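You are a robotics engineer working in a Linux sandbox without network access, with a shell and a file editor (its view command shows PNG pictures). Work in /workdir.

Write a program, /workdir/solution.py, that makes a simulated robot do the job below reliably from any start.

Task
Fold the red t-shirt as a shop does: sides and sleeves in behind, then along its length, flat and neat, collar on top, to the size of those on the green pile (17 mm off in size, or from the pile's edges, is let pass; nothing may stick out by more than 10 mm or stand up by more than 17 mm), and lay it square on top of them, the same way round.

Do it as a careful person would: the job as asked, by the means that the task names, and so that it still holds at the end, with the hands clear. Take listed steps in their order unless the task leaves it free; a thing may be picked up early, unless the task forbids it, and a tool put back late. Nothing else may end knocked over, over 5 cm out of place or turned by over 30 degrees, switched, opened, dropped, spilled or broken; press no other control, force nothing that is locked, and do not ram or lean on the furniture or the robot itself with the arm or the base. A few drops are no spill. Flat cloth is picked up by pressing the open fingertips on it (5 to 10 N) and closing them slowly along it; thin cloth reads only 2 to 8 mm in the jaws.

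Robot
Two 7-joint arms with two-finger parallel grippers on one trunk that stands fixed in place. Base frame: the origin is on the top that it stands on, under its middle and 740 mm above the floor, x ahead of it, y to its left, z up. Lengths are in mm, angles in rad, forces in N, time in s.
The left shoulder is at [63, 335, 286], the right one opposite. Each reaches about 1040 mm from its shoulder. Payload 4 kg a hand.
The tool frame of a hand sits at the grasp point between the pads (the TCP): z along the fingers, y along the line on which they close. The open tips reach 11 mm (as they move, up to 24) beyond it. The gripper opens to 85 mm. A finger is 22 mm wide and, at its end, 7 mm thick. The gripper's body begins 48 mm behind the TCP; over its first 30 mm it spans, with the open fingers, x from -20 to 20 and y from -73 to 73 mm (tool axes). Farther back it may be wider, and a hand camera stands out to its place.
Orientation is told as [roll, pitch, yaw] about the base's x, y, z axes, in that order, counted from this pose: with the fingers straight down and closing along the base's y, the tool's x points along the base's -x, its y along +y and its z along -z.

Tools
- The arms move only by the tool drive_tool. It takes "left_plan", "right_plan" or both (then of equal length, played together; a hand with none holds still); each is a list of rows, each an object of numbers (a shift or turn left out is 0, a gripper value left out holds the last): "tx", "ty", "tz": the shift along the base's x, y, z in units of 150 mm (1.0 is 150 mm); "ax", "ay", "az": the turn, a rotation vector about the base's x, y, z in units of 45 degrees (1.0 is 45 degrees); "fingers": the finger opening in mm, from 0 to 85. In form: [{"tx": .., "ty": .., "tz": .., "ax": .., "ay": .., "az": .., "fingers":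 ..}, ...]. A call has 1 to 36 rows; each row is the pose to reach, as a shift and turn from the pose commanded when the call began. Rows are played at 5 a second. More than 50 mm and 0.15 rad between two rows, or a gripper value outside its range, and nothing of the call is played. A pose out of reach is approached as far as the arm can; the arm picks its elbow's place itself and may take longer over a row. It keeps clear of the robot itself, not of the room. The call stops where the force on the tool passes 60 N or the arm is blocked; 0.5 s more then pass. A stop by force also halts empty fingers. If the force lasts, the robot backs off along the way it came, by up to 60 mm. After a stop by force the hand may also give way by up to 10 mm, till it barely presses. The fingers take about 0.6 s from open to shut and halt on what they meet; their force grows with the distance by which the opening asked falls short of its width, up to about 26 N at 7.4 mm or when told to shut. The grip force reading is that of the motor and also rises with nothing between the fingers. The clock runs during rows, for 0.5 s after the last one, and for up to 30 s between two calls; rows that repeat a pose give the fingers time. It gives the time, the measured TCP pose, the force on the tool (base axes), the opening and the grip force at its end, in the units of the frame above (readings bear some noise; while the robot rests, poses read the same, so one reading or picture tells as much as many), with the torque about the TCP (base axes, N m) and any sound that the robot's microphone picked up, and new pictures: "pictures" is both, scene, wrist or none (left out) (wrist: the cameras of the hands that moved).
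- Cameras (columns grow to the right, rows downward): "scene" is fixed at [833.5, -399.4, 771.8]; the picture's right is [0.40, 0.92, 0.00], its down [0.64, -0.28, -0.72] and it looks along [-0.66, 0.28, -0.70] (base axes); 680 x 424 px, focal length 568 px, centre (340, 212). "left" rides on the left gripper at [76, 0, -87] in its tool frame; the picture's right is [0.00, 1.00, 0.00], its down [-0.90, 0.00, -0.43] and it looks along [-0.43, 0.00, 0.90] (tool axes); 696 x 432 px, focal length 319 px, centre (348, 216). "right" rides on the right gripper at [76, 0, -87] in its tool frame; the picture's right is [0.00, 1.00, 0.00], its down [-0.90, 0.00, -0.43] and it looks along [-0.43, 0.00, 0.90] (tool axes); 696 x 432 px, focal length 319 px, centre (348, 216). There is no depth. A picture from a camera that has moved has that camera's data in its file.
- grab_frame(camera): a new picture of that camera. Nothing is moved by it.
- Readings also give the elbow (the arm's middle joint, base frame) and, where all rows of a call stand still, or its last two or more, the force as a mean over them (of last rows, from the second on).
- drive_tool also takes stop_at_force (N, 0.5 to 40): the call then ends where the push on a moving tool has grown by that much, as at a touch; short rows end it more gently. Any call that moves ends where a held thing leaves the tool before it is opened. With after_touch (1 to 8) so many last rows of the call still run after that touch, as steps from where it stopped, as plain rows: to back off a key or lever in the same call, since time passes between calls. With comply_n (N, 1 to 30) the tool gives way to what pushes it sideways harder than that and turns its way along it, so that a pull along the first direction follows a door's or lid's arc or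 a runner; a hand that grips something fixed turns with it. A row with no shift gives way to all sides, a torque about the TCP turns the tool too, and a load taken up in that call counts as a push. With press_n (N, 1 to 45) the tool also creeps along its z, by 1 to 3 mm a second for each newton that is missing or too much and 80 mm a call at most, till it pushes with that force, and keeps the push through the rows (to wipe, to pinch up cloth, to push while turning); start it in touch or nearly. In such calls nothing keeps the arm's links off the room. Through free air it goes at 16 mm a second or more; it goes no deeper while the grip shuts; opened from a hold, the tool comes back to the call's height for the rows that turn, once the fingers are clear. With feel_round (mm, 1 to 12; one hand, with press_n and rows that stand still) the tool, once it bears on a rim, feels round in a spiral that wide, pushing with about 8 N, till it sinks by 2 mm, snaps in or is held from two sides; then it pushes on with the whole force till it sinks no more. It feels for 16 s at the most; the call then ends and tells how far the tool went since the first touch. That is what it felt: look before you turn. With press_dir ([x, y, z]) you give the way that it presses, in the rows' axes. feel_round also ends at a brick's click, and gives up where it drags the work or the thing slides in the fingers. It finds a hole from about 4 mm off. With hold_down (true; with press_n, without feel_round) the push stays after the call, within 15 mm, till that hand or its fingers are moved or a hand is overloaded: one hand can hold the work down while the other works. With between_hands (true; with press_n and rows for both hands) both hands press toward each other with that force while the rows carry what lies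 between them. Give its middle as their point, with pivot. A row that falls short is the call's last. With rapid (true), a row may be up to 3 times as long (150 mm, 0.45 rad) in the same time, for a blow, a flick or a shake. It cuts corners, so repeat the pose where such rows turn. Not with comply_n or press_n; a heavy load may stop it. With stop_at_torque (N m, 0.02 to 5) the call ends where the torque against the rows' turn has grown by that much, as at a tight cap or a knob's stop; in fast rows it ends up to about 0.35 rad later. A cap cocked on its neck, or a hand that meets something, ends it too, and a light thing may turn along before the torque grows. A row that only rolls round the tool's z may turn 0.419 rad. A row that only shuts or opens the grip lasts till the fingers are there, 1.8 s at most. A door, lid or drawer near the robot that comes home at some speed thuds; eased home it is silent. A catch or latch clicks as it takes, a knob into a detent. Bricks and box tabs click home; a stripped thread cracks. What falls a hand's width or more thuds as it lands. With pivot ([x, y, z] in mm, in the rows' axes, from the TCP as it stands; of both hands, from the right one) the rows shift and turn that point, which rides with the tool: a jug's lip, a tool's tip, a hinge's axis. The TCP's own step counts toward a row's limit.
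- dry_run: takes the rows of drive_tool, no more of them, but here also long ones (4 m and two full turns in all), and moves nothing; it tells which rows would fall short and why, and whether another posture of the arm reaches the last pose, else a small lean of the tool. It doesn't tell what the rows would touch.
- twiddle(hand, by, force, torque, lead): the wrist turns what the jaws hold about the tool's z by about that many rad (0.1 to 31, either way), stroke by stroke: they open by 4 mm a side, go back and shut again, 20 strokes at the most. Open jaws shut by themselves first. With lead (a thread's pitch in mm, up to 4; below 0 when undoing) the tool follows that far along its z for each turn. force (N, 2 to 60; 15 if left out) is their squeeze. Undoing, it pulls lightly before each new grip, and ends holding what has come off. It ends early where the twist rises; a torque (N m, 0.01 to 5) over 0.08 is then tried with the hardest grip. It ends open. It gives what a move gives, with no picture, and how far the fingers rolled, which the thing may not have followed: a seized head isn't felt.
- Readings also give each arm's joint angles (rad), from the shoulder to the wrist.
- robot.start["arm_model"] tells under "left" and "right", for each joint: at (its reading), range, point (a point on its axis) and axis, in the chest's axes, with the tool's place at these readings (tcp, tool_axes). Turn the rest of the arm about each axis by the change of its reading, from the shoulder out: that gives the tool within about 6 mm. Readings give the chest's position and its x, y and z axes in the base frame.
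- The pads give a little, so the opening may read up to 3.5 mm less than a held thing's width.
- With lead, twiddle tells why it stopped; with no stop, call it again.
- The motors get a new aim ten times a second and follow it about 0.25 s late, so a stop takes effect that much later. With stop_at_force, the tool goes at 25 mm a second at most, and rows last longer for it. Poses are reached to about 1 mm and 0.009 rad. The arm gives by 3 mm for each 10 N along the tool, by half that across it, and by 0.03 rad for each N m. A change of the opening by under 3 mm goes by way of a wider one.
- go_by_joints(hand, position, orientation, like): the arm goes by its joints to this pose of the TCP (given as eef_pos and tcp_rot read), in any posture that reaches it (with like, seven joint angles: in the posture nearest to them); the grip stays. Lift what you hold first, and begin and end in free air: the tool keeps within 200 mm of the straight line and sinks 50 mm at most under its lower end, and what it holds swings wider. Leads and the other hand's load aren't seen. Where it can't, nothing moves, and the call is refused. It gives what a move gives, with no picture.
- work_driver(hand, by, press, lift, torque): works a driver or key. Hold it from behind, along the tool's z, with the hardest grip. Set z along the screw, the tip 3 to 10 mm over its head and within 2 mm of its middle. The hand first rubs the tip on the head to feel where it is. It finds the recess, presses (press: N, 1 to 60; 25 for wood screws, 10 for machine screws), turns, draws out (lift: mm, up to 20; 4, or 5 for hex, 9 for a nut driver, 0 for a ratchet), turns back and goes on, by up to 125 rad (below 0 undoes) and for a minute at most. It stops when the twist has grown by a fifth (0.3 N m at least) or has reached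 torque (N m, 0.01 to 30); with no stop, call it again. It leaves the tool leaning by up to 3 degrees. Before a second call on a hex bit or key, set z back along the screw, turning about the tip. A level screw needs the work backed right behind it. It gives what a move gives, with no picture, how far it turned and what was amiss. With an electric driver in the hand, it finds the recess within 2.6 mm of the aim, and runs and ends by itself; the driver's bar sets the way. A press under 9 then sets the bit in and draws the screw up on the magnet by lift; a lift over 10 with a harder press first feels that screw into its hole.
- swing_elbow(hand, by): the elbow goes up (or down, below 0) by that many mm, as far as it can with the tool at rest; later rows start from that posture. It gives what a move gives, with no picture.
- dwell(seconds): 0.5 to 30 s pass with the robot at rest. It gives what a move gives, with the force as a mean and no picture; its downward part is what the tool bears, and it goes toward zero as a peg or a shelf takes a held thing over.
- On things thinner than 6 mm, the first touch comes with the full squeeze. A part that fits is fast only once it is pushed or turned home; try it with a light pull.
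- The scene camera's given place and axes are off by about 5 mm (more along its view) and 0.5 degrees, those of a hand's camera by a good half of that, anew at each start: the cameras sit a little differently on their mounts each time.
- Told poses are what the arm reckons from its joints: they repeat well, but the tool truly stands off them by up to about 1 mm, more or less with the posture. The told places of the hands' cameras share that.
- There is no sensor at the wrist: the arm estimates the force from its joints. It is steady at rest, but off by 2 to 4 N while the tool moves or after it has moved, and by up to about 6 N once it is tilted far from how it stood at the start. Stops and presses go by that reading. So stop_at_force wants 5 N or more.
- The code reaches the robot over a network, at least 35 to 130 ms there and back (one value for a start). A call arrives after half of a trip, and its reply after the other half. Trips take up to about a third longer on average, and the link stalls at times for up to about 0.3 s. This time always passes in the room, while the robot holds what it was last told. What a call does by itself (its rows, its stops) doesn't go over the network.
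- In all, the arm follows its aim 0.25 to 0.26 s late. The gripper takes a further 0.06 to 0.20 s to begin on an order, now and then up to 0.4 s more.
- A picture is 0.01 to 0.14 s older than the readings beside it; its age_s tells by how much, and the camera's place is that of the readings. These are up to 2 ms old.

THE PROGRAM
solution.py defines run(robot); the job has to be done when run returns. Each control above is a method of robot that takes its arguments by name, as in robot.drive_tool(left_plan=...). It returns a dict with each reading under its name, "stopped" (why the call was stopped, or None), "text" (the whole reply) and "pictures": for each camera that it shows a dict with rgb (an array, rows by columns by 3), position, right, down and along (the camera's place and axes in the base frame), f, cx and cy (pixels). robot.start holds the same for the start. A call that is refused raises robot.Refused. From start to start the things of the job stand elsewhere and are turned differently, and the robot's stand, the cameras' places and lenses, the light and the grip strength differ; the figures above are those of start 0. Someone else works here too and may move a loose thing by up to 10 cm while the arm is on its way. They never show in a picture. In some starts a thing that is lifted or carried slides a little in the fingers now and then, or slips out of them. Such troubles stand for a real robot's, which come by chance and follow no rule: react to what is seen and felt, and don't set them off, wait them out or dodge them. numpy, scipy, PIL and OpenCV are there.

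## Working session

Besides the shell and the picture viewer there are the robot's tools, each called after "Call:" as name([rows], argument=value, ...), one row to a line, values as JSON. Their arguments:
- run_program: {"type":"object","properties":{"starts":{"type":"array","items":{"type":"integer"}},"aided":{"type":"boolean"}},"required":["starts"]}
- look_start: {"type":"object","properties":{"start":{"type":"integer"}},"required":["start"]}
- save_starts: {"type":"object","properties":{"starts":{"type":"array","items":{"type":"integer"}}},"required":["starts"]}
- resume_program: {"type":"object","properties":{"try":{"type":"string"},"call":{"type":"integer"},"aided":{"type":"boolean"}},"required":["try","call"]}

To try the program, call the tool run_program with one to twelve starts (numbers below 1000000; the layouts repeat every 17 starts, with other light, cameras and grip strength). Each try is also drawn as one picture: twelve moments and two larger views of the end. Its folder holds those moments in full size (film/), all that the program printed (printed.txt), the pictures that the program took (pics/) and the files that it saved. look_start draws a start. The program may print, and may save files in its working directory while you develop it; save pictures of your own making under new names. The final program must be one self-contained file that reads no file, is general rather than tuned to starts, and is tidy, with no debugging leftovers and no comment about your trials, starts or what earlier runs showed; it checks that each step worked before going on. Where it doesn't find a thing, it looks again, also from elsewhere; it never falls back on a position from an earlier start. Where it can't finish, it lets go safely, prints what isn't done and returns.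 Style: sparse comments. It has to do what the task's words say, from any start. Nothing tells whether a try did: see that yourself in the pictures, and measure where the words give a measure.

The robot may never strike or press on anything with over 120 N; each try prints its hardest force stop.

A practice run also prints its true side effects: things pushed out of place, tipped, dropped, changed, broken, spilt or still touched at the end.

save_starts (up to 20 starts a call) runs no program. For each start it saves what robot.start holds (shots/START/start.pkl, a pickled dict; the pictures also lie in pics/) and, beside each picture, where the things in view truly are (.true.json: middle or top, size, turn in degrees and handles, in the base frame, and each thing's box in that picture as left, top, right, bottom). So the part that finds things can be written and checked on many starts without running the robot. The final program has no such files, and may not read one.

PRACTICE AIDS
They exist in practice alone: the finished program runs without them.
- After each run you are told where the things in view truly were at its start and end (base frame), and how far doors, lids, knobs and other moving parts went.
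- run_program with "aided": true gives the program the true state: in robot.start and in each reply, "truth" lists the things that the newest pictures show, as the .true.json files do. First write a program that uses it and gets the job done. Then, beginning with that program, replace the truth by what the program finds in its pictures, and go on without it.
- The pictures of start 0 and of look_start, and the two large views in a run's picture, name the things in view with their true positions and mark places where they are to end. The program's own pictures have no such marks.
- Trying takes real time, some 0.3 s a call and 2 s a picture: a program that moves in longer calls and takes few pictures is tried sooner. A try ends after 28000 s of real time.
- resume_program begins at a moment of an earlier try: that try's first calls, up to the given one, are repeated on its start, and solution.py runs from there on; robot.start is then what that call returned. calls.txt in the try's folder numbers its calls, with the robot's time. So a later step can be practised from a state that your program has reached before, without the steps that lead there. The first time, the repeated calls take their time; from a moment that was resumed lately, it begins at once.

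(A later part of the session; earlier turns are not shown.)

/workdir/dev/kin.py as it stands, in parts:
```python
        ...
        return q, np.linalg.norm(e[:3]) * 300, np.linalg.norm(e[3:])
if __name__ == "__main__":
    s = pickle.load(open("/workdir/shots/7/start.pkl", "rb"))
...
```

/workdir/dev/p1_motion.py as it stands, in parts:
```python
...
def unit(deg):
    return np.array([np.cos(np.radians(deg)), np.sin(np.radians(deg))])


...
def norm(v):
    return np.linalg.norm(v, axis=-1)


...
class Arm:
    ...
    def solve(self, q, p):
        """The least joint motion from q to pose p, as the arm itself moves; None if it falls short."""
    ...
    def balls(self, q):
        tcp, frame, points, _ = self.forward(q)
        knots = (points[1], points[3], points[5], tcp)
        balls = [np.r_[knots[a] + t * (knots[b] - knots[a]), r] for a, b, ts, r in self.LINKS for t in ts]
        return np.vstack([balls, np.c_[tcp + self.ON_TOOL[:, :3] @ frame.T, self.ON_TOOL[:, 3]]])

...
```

View /tmp/m1.png

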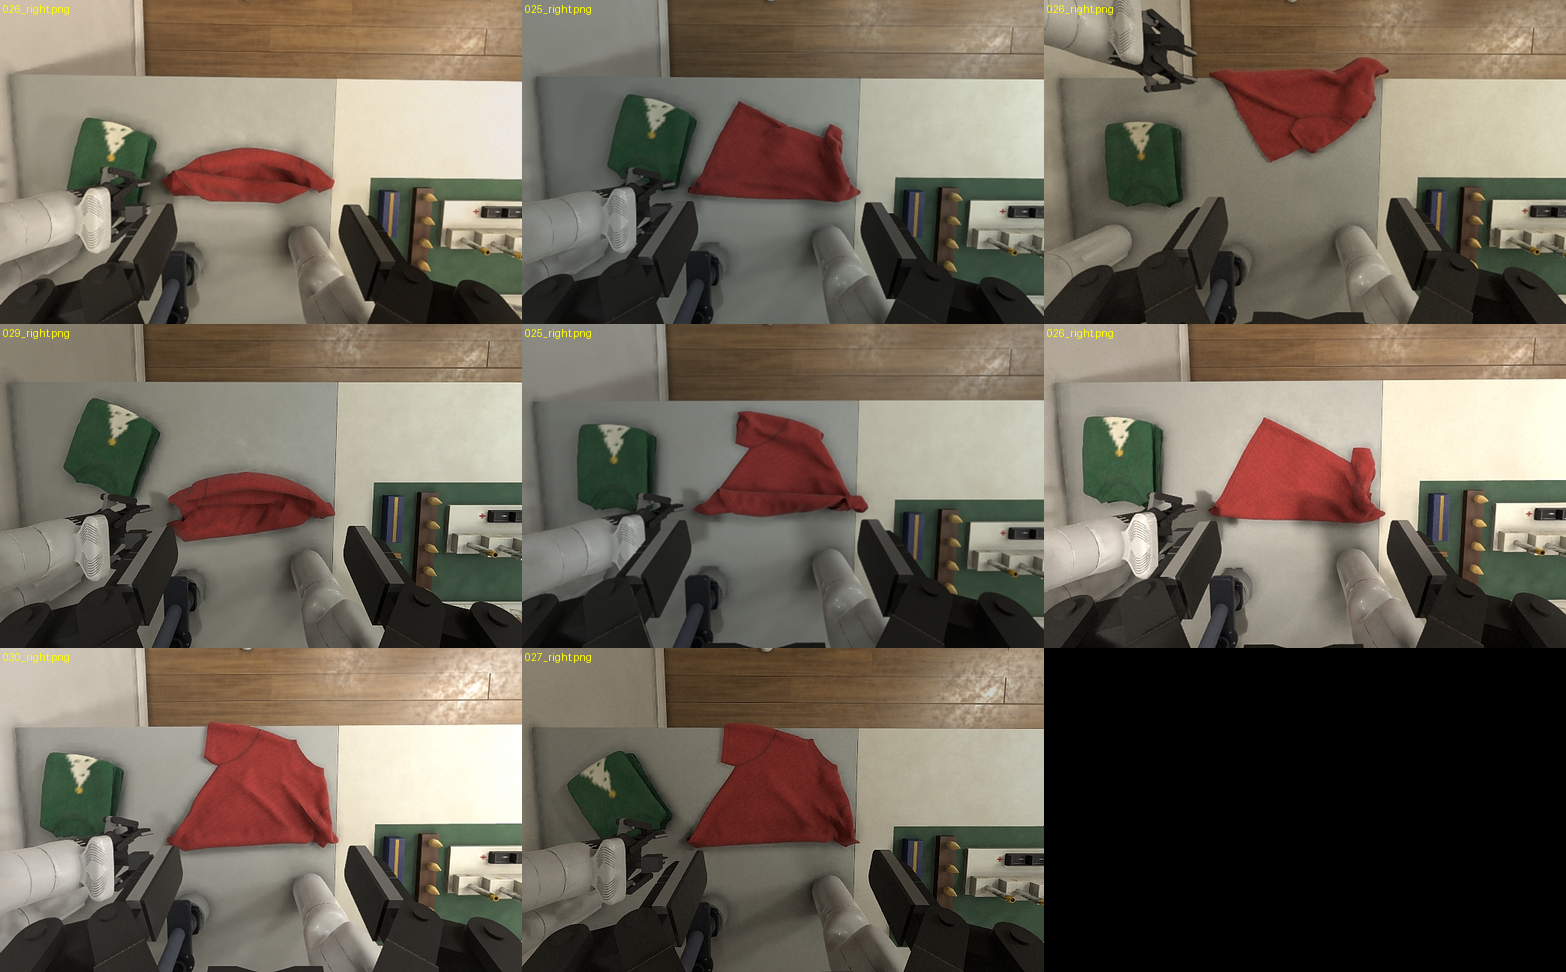

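View /tmp/m.png

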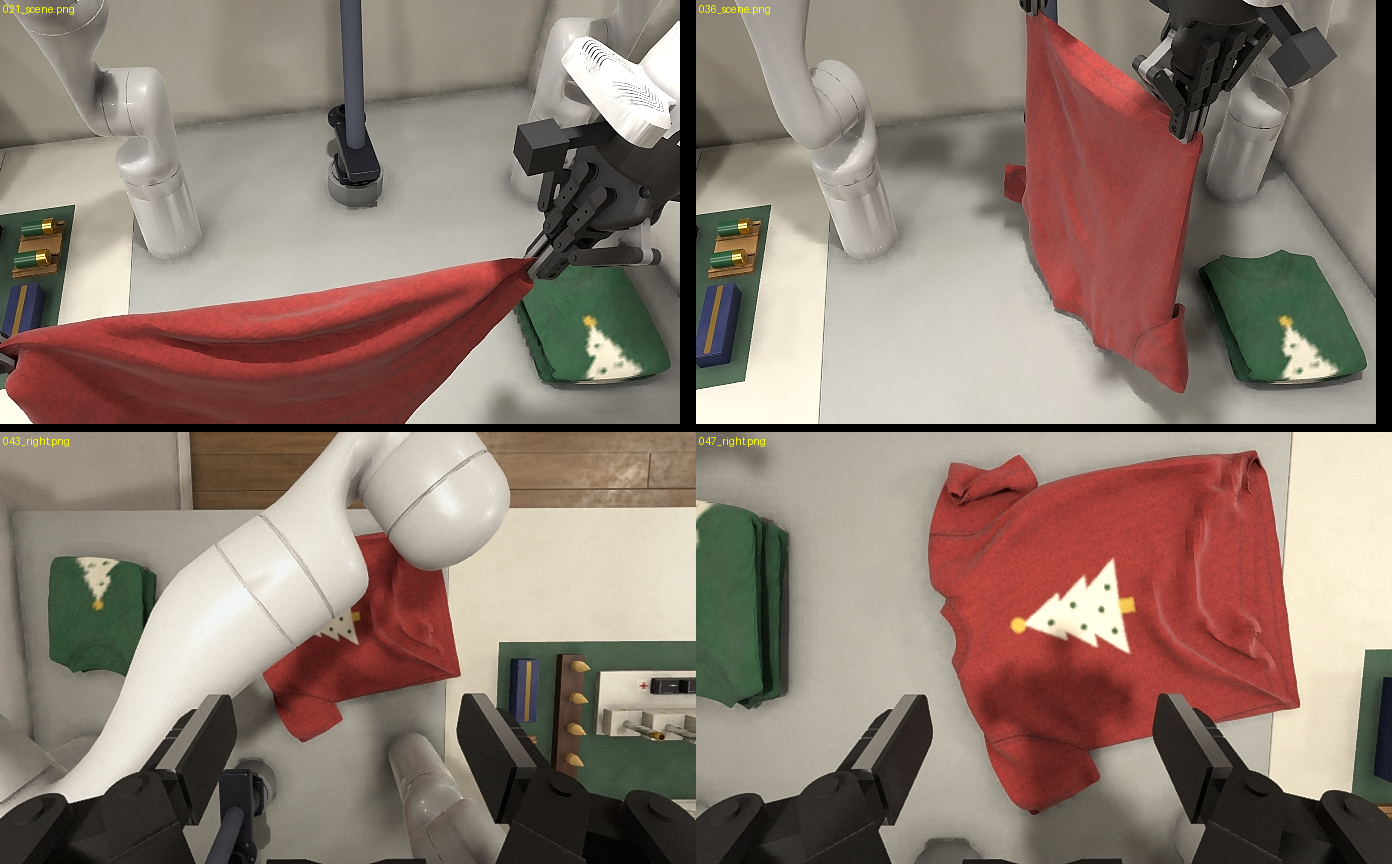

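```bash
cd /workdir/dev; cat > viz.py <<'E'
import json, sys, numpy as np, cv2
from PIL import Image
sys.path.insert(0,'/workdir')
def load(f):
    j=json.load(open(f.replace('.png','.json')))
    return j
def pic(f):
    j=load(f); p={k:np.array(j[k]) if isinstance(j[k],list) else j[k] for k in j}
    p['rgb']=np.array(Image.open(f).convert('RGB')); return p
E
cat ../runs/007_start16/pics/047_right.json; sed -n 1,30p base.py | head -5
```

```text
{"position": [334.6, -119.4, 380.0], "right": [0.0026, -1.0, 0.0007], "down": [-0.9952, -0.0026, 0.0982], "along": [-0.0982, -0.0009, -0.9952], "f": 318.8, "cx": 348.0, "cy": 216.0, "age_s": 0.028}import time, os
import numpy as np
import cv2
from scipy.spatial.transform import Rotation as Rot
```

```bash
cd /workdir/dev; cat >> viz.py <<'E'
def top(f, z=3, box=(60,560,-480,80), scale=2, grid=50):
    """top view: up = +x, left = +y"""
    p=pic(f)
    xs=np.arange(box[1],box[0],-1/scale); ys=np.arange(box[3],box[2],-1/scale)
    x,y=np.meshgrid(xs,ys,indexing='ij')
    v=np.stack([x,y,np.full(x.shape,z)],-1)-p['position']; d=np.maximum(v@p['along'],1e-3)
    u=(p['cx']+p['f']*(v@p['right'])/d-.5).astype(np.float32); w=(p['cy']+p['f']*(v@p['down'])/d-.5).astype(np.float32)
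    im=cv2.remap(p['rgb'],u,w,cv2.INTER_CUBIC).copy()
    px=lambda q:(int(round((box[3]-q[1])*scale)),int(round((box[1]-q[0])*scale)))
    if grid:
        for gx in range(-100,700,grid):
            for gy in range(-700,600,grid):
                cv2.drawMarker(im,px((gx,gy)),(0,255,255),cv2.MARKER_CROSS,5,1)
        for gx in range(-100,700,100): cv2.putText(im,str(gx),(2,px((gx,0))[1]),0,.4,(0,0,255),1)
        for gy in range(-700,600,100): cv2.putText(im,str(gy),(px((0,gy))[0]-12,im.shape[0]-3),0,.4,(0,0,255),1)
    cv2.putText(im,f.split('runs/')[-1].replace('/pics',''),(2,12),0,.4,(255,255,0),1)
    return im,px
def sheet(ims,cols,out='/tmp/m.png'):
    h=max(i.shape[0] for i in ims); w=max(i.shape[1] for i in ims); rows=-(-len(ims)//cols)
    W=np.zeros((h*rows,w*cols,3),np.uint8)
    for k,i in enumerate(ims): W[h*(k//cols):h*(k//cols)+i.shape[0],w*(k%cols):w*(k%cols)+i.shape[1]]=i
    Image.fromarray(W).save(out)
if __name__=='__main__':
    cols,scale=int(sys.argv[1]),float(sys.argv[2])
    sheet([top(f,scale=scale)[0] for f in sys.argv[3:]],cols)
E
cd ../runs; python3 ../dev/viz.py 2 1.5 007_start16/pics/047_right.png 007_start2/pics/030_right.png 007_start16/pics/026_right.png 007_start14/pics/027_right.png
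```

```text
(no output)
```

View /tmp/m.png

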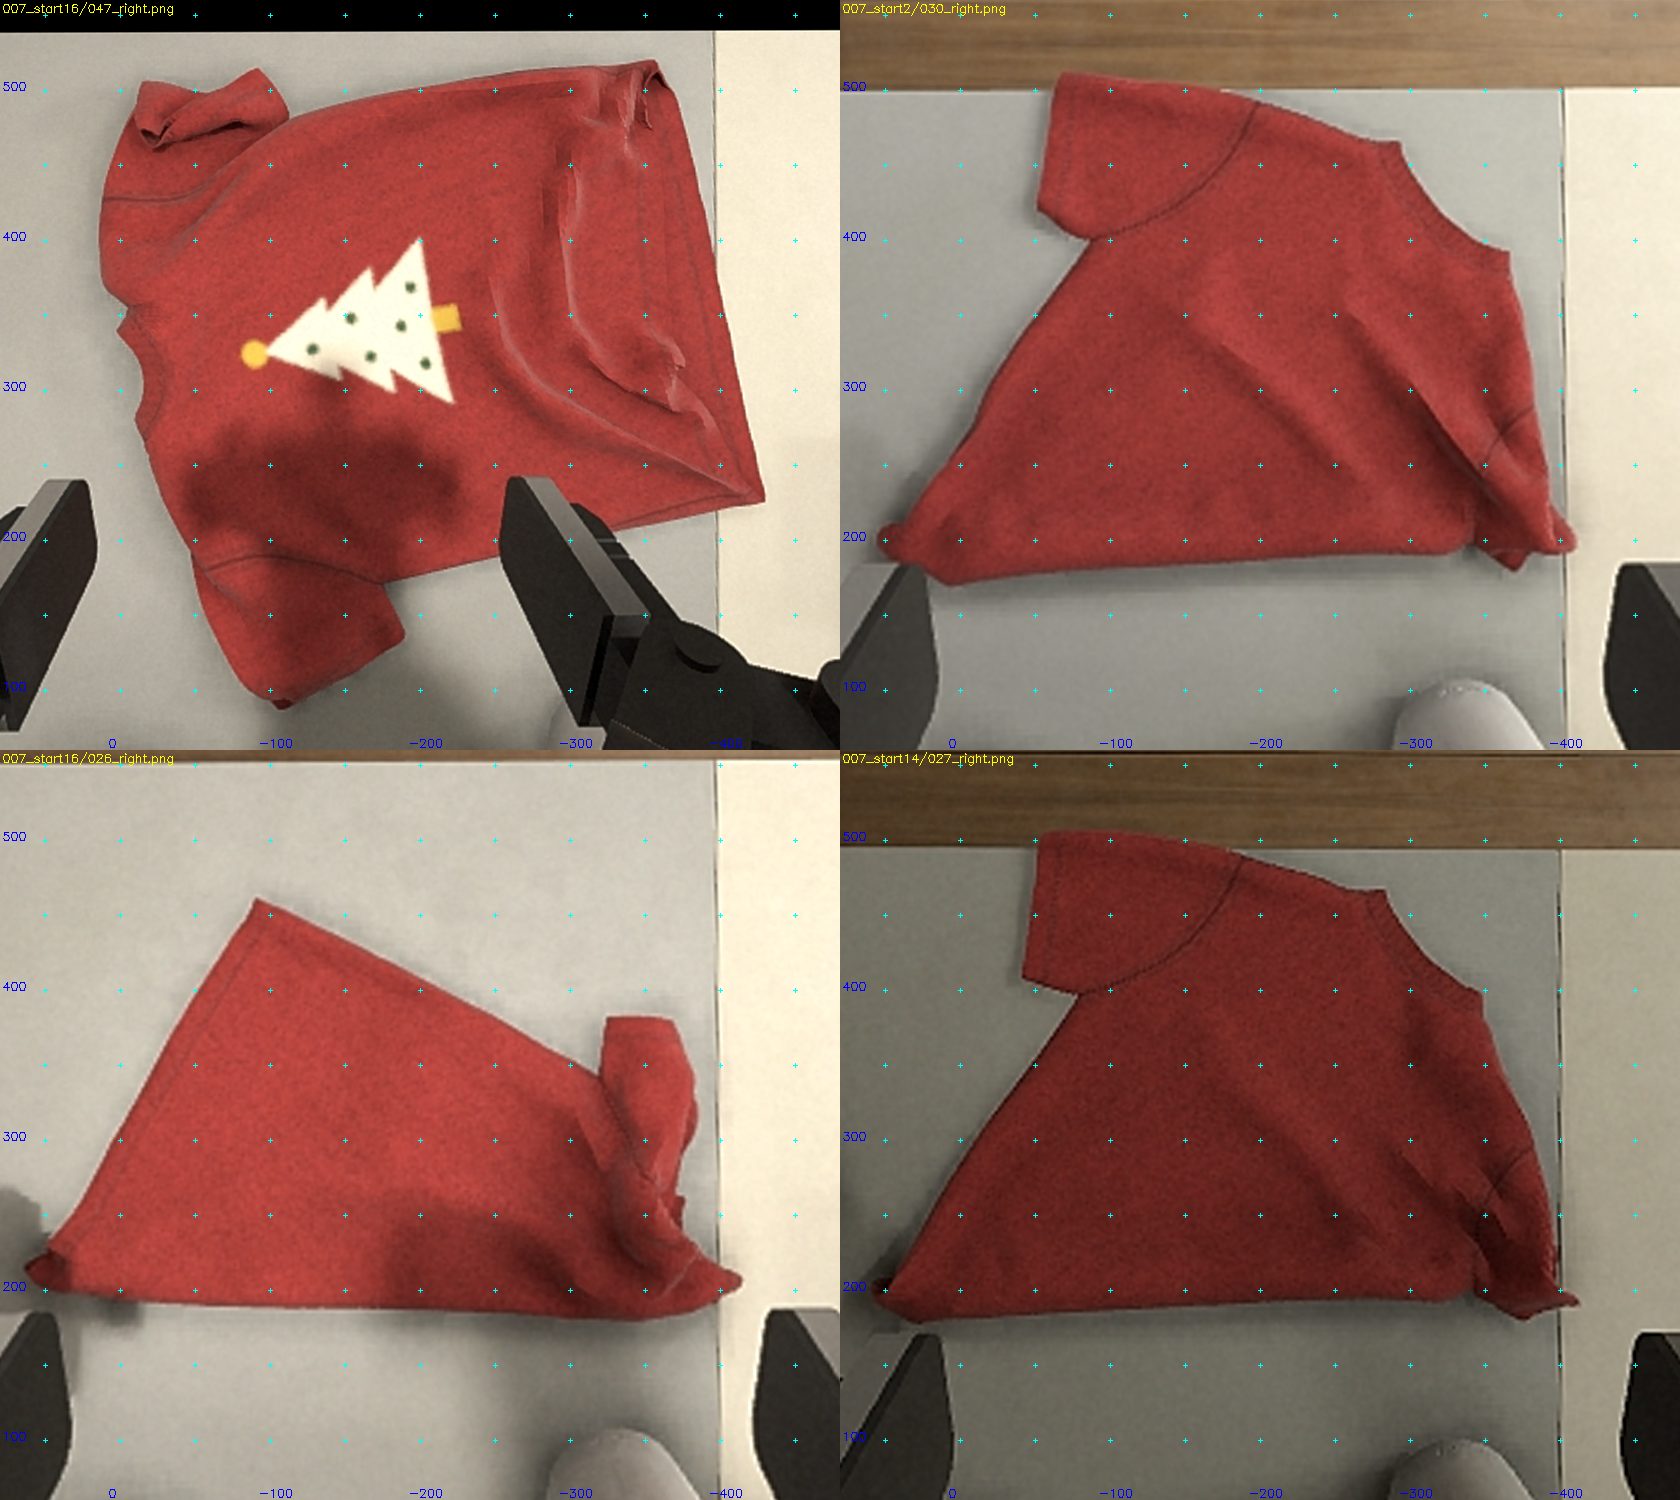

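```bash
cd /workdir/dev; cat > p2_see.py <<'E'


# ---------------------------------------------------------------- pictures

ORIGIN = np.array([-60, -700])      # base x, y of a map's first row and column; 1 mm a cell
SHAPE = (700, 1160)
# One open finger as the hand's camera sees it, in focal lengths from the picture's middle
FINGER = np.array([(0.335, 0.115), (0.47, 0.115), (0.49, 0.29), (0.53, 0.39), (0.86, 0.40), (1.2, 0.55), (1.2, 0.8),
                   (0.0, 0.8), (0.0, 0.61), (0.40, 0.61), (0.43, 0.50), (0.325, 0.25)])


def project(picture, points):
    v = np.asarray(points, float) - picture["position"]
    depth = np.maximum(v @ np.asarray(picture["along"]), 1e-3)
    return (picture["cx"] + picture["f"] * (v @ np.asarray(picture["right"])) / depth,
            picture["cy"] + picture["f"] * (v @ np.asarray(picture["down"])) / depth, depth)


def hidden_by(picture, balls, fingers=True):
    """The pixels that the robot itself covers."""
    hidden = np.zeros(picture["rgb"].shape[:2], np.uint8)
    for u, v, depth, r in zip(*project(picture, balls[:, :3]), balls[:, 3]):
        if depth > r and abs(u) + abs(v) < 4000:
            cv2.circle(hidden, (int(u), int(v)), int(1.1 * picture["f"] * r / depth), 1, -1)
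    for side in (-1, 1) if fingers else ():
        cv2.fillPoly(hidden, [(FINGER * (side, 1) * picture["f"] + (picture["cx"], picture["cy"])).astype(np.int32)], 1)
    return hidden


def cells(mask):
    return np.argwhere(mask) + ORIGIN


def value_at(grid, points):
    index = np.clip(np.round(points - ORIGIN).astype(int), 0, np.array(SHAPE) - 1)
    return grid[index[..., 0], index[..., 1]]


def filled(polygon):
    return cv2.fillPoly(np.zeros(SHAPE, np.uint8), [np.round(polygon - ORIGIN)[:, ::-1].astype(np.int32)], 1).astype(bool)


def largest(mask):
    count, labels, stats, _ = cv2.connectedComponentsWithStats(mask.astype(np.uint8))
    return labels == 1 + np.argmax(stats[1:, 4]) if count > 1 else mask.astype(bool)


def grown(mask, radius):
    return cv2.distanceTransform((~mask).astype(np.uint8), cv2.DIST_L2, 5) <= radius


def opened(mask, radius):
    return grown(~grown(~mask, radius), radius)


def resampled(loop, step):
    """Evenly spaced points along a closed line that runs anticlockwise, and their outward normals."""
    loop = np.vstack([loop, loop[:1]]).astype(float)
    run = np.r_[0, np.cumsum(norm(np.diff(loop, axis=0)))]
    at = np.linspace(0, run[-1], max(8, int(run[-1] / step)), endpoint=False)
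    points = np.c_[np.interp(at, run, loop[:, 0]), np.interp(at, run, loop[:, 1])]
    way = np.roll(points, -1, 0) - np.roll(points, 1, 0)
    return points, way[:, ::-1] * (1, -1) / np.maximum(norm(way), 1e-6)[:, None]


def border(mask, step=4):
    loops = cv2.findContours(mask.astype(np.uint8), cv2.RETR_EXTERNAL, cv2.CHAIN_APPROX_NONE)[0]
    loop = max(loops, key=len)[:, 0, ::-1] + ORIGIN
    return resampled(ndimage.gaussian_filter1d(loop.astype(float), 2, axis=0, mode="wrap"), step)


class Map:
    """A picture laid out on the level plane at height z."""

    def __init__(self, picture, z, hidden):
        self.picture, self.z, self.hidden = picture, z, hidden
        x, y = np.meshgrid(*(o + np.arange(n) for o, n in zip(ORIGIN, SHAPE)), indexing="ij")
        u, v, _ = project(picture, np.stack([x, y, np.full(SHAPE, z)], -1))
        u, v = (np.clip(w - 0.5, -9, 2000).astype(np.float32) for w in (u, v))
        rgb = cv2.GaussianBlur(np.asarray(picture["rgb"], np.float32), (0, 0), 0.7)
        self.rgb = cv2.remap(rgb, u, v, cv2.INTER_LINEAR)
        self.seen = cv2.remap(1 - hidden, u, v, cv2.INTER_NEAREST).astype(bool)

    def red(self):
        r, g, b = self.rgb.transpose(2, 0, 1)
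        return (r > 1.5 * g + 4) & (r > 1.45 * b + 4) & (g - b < 0.25 * (r - b))

    def shirt(self):
        return ndimage.binary_fill_holes(largest(opened(self.red(), 2)))


# ---------------------------------------------------------------- the shirt's outline

# Half of the flat shirt: u to the side, v from the collar's tips toward the hem
HALF = np.array([(0, 16), (24, 12), (47, 0), (57, 7), (132, 30), (240, 97), (193, 178), (155, 160), (152, 405), (0, 405)], float)
LENGTH, HEM_CORNER = HALF[-1, 1], HALF[-2]
OUTLINE, NORMALS = resampled(np.vstack([HALF, HALF[-2:0:-1] * (-1, 1)]), 6)
U, V = np.abs(OUTLINE[:, 0]), OUTLINE[:, 1]
NECK, TOP, HEM, SLEEVES = (U < 60) & (V < 40), (U < 150) & (V < 60), V > 300, U > 160


class Frame:
    """A place on the table and a turn in degrees."""

    def __init__(self, origin, turn):
        self.origin, self.turn = np.asarray(origin, float), turn
        self.axes = np.array([unit(turn), unit(turn + 90)])

    def out(self, local):
        return self.origin + np.asarray(local, float) @ self.axes

    def into(self, points):
        return (np.asarray(points, float) - self.origin) @ self.axes.T


def matched(frame, points, normals):
    """For each point of the outline the nearest border point that faces the same way, and its distance."""
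    apart = norm(frame.out(OUTLINE)[:, None] - points[None]) + 1e3 * (NORMALS @ frame.axes @ normals.T < 0.6)
    return apart.argmin(1), apart.min(1)


def refined(frame, points, normals, weight):
    for reach in (25, 20, 15, 12, 10, 8, 8):
        index, off = matched(frame, points, normals)
        w = np.sqrt(weight / (1 + (off / reach) ** 4))
        arm, n = OUTLINE @ frame.axes, NORMALS @ frame.axes
        rows = np.c_[n, (arm[:, 0] * n[:, 1] - arm[:, 1] * n[:, 0]) / 200] * w[:, None]
        miss = ((points[index] - frame.out(OUTLINE)) * n).sum(1) * w
        step = np.linalg.solve(rows.T @ rows + 0.2 * np.eye(3), rows.T @ miss)
        frame = Frame(frame.origin + step[:2], frame.turn + np.degrees(step[2] / 200))
    return frame


def fit_outline(mask, seen, weight):
    """Lays the flat shirt's outline on the border of the mask, as far as that shows it.

    Returns the frame and each outline point's distance from the border (nan where it is out of sight).
    """
    points, normals = border(mask)
    clear = value_at(seen, points + 5 * normals)
    points, normals, body = points[clear], normals[clear], cells(mask)[::97]
    middle, centre = weight @ OUTLINE / weight.sum(), body.mean(0)
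    guesses = []
    for turn in range(0, 360, 5):
        axes = Frame((0, 0), turn).axes
        i, j = np.nonzero(NORMALS @ axes @ normals.T > 0.93)
        votes = np.histogram2d(*(points[j] - (OUTLINE[i] - middle) @ axes - centre).T, 100, [(-400, 400)] * 2, weights=weight[i])[0]
        votes = ndimage.gaussian_filter(votes, 0.9)
        best = np.array(np.unravel_index(votes.argmax(), votes.shape))
        guesses.append((votes.max(), Frame(centre + 8 * best - 396 - middle @ axes, turn)))
    peaks = [g for k, g in enumerate(guesses) if g[0] >= max(guesses[k - 1][0], guesses[(k + 1) % 72][0])]
    fits = []
    for _, frame in sorted(peaks, key=lambda g: -g[0])[:6]:
        frame = refined(frame, points, normals, weight)
        off = matched(frame, points, normals)[1]
        outside = 1 - value_at(grown(filled(frame.out(OUTLINE)), 15), body).mean()
        fits.append((weight @ np.exp(-(off / 10) ** 2) / weight.sum() - 1.5 * outside, frame, off))
    _, frame, off = max(fits, key=lambda f: f[0])
    return frame, np.where(value_at(seen, frame.out(OUTLINE + 5 * NORMALS)), off, np.nan)


def share(off, part, within):
    """The share of a part of the outline that lies that near the border."""
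    off = off[part & ~np.isnan(off)]
    return (off < within).sum() / max(len(off), 0.7 * part.sum())
E
cat p1_motion.py p2_see.py > lib.py
cat > t2.py <<'E'
import sys,time; from viz import *; from lib import *
ims=[]
for f in sys.argv[3:]:
    p=pic(f); m=Map(p,4,hidden_by(p,np.zeros((0,4)))); mask=m.shirt()
    im,px=top(f,scale=float(sys.argv[2]),grid=0,box=(0,600,-540,140))
    b=border(~m.seen&filled(np.array([(0,-540),(600,-540),(600,140),(0,140)])),6)[0]
    for q in b: cv2.circle(im,px(q),1,(255,0,255),-1)
    s=f.split('runs/')[-1]+' area %.2f'%(mask.sum()/filled(OUTLINE+(300,-300)).sum())
    for name,w,col in (('all',np.ones(len(U)),(0,255,0)),('top',TOP+NECK*1.0+.1,(0,200,255)),('hem',HEM+.1,(255,255,0))):
        t=time.time(); fr,off=fit_outline(mask,m.seen,w)
        s+=' | %s turn %.0f all %.2f neck %.2f top %.2f hem %.2f'%(name,fr.turn%360,share(off,U>-1,10),share(off,NECK,7),share(off,TOP,12),share(off,HEM,12))
        for q,o in zip(fr.out(OUTLINE),off): cv2.circle(im,px(q),2 if o<10 else 0,col,-1)
    print(s,'%.1fs'%(time.time()-t)); ims.append(im)
sheet(ims,int(sys.argv[1]))
E
cd ../runs; python3 ../dev/t2.py 3 0.8 007_start7/pics/026_right.png 007_start4/pics/025_right.png 007_start12/pics/026_right.png 007_start6/pics/029_right.png 007_start9/pics/025_right.png 007_start16/pics/026_right.png 007_start2/pics/030_right.png 007_start14/pics/027_right.png 007_start16/pics/047_right.png
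```

```text
007_start7/pics/026_right.png area 0.36 | all turn 91 all 0.39 neck 0.57 top 1.00 hem 0.00 | top turn 90 all 0.37 neck 0.52 top 1.00 hem 0.00 | hem turn 28 all 0.19 neck 0.43 top 0.32 hem 0.32 0.3s
007_start4/pics/025_right.png area 0.57 | all turn 332 all 0.38 neck 0.00 top 0.11 hem 0.89 | top turn 148 all 0.21 neck 0.76 top 0.77 hem 0.09 | hem turn 331 all 0.36 neck 0.00 top 0.11 hem 0.90 0.3s
007_start12/pics/026_right.png area 0.53 | all turn 298 all 0.35 neck 0.33 top 0.83 hem 0.00 | top turn 282 all 0.26 neck 1.00 top 0.83 hem 0.00 | hem turn 30 all 0.25 neck 0.00 top 0.11 hem 0.73 0.3s
007_start6/pics/029_right.png area 0.43 | all turn 83 all 0.35 neck 0.67 top 1.00 hem 0.00 | top turn 99 all 0.37 neck 0.71 top 1.00 hem 0.00 | hem turn 98 all 0.22 neck 0.00 top 0.00 hem 0.75 0.2s
007_start9/pics/025_right.png area 0.54 | all turn 48 all 0.46 neck 0.38 top 0.53 hem 0.18 | top turn 33 all 0.22 neck 0.76 top 0.83 hem 0.00 | hem turn 257 all 0.28 neck 0.00 top 0.00 hem 0.61 0.3s
007_start16/pics/026_right.png area 0.62 | all turn 329 all 0.41 neck 0.00 top 0.08 hem 0.89 | top turn 151 all 0.27 neck 0.71 top 0.86 hem 0.12 | hem turn 329 all 0.40 neck 0.00 top 0.06 hem 0.89 0.3s
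007_start2/pics/030_right.png area 0.76 | all turn 53 all 0.57 neck 0.52 top 0.77 hem 0.29 | top turn 48 all 0.37 neck 1.00 top 0.81 hem 0.09 | hem turn 256 all 0.27 neck 0.00 top 0.02 hem 0.72 0.3s
007_start14/pics/027_right.png area 0.75 | all turn 54 all 0.52 neck 0.48 top 0.77 hem 0.23 | top turn 42 all 0.30 neck 1.00 top 0.79 hem 0.03 | hem turn 257 all 0.29 neck 0.00 top 0.00 hem 0.75 0.3s
007_start16/pics/047_right.png area 0.97 | all turn 190 all 0.69 neck 0.62 top 0.92 hem 0.98 | top turn 192 all 0.56 neck 0.76 top 0.96 hem 0.62 | hem turn 192 all 0.65 neck 0.67 top 0.87 hem 1.00 0.3s
```

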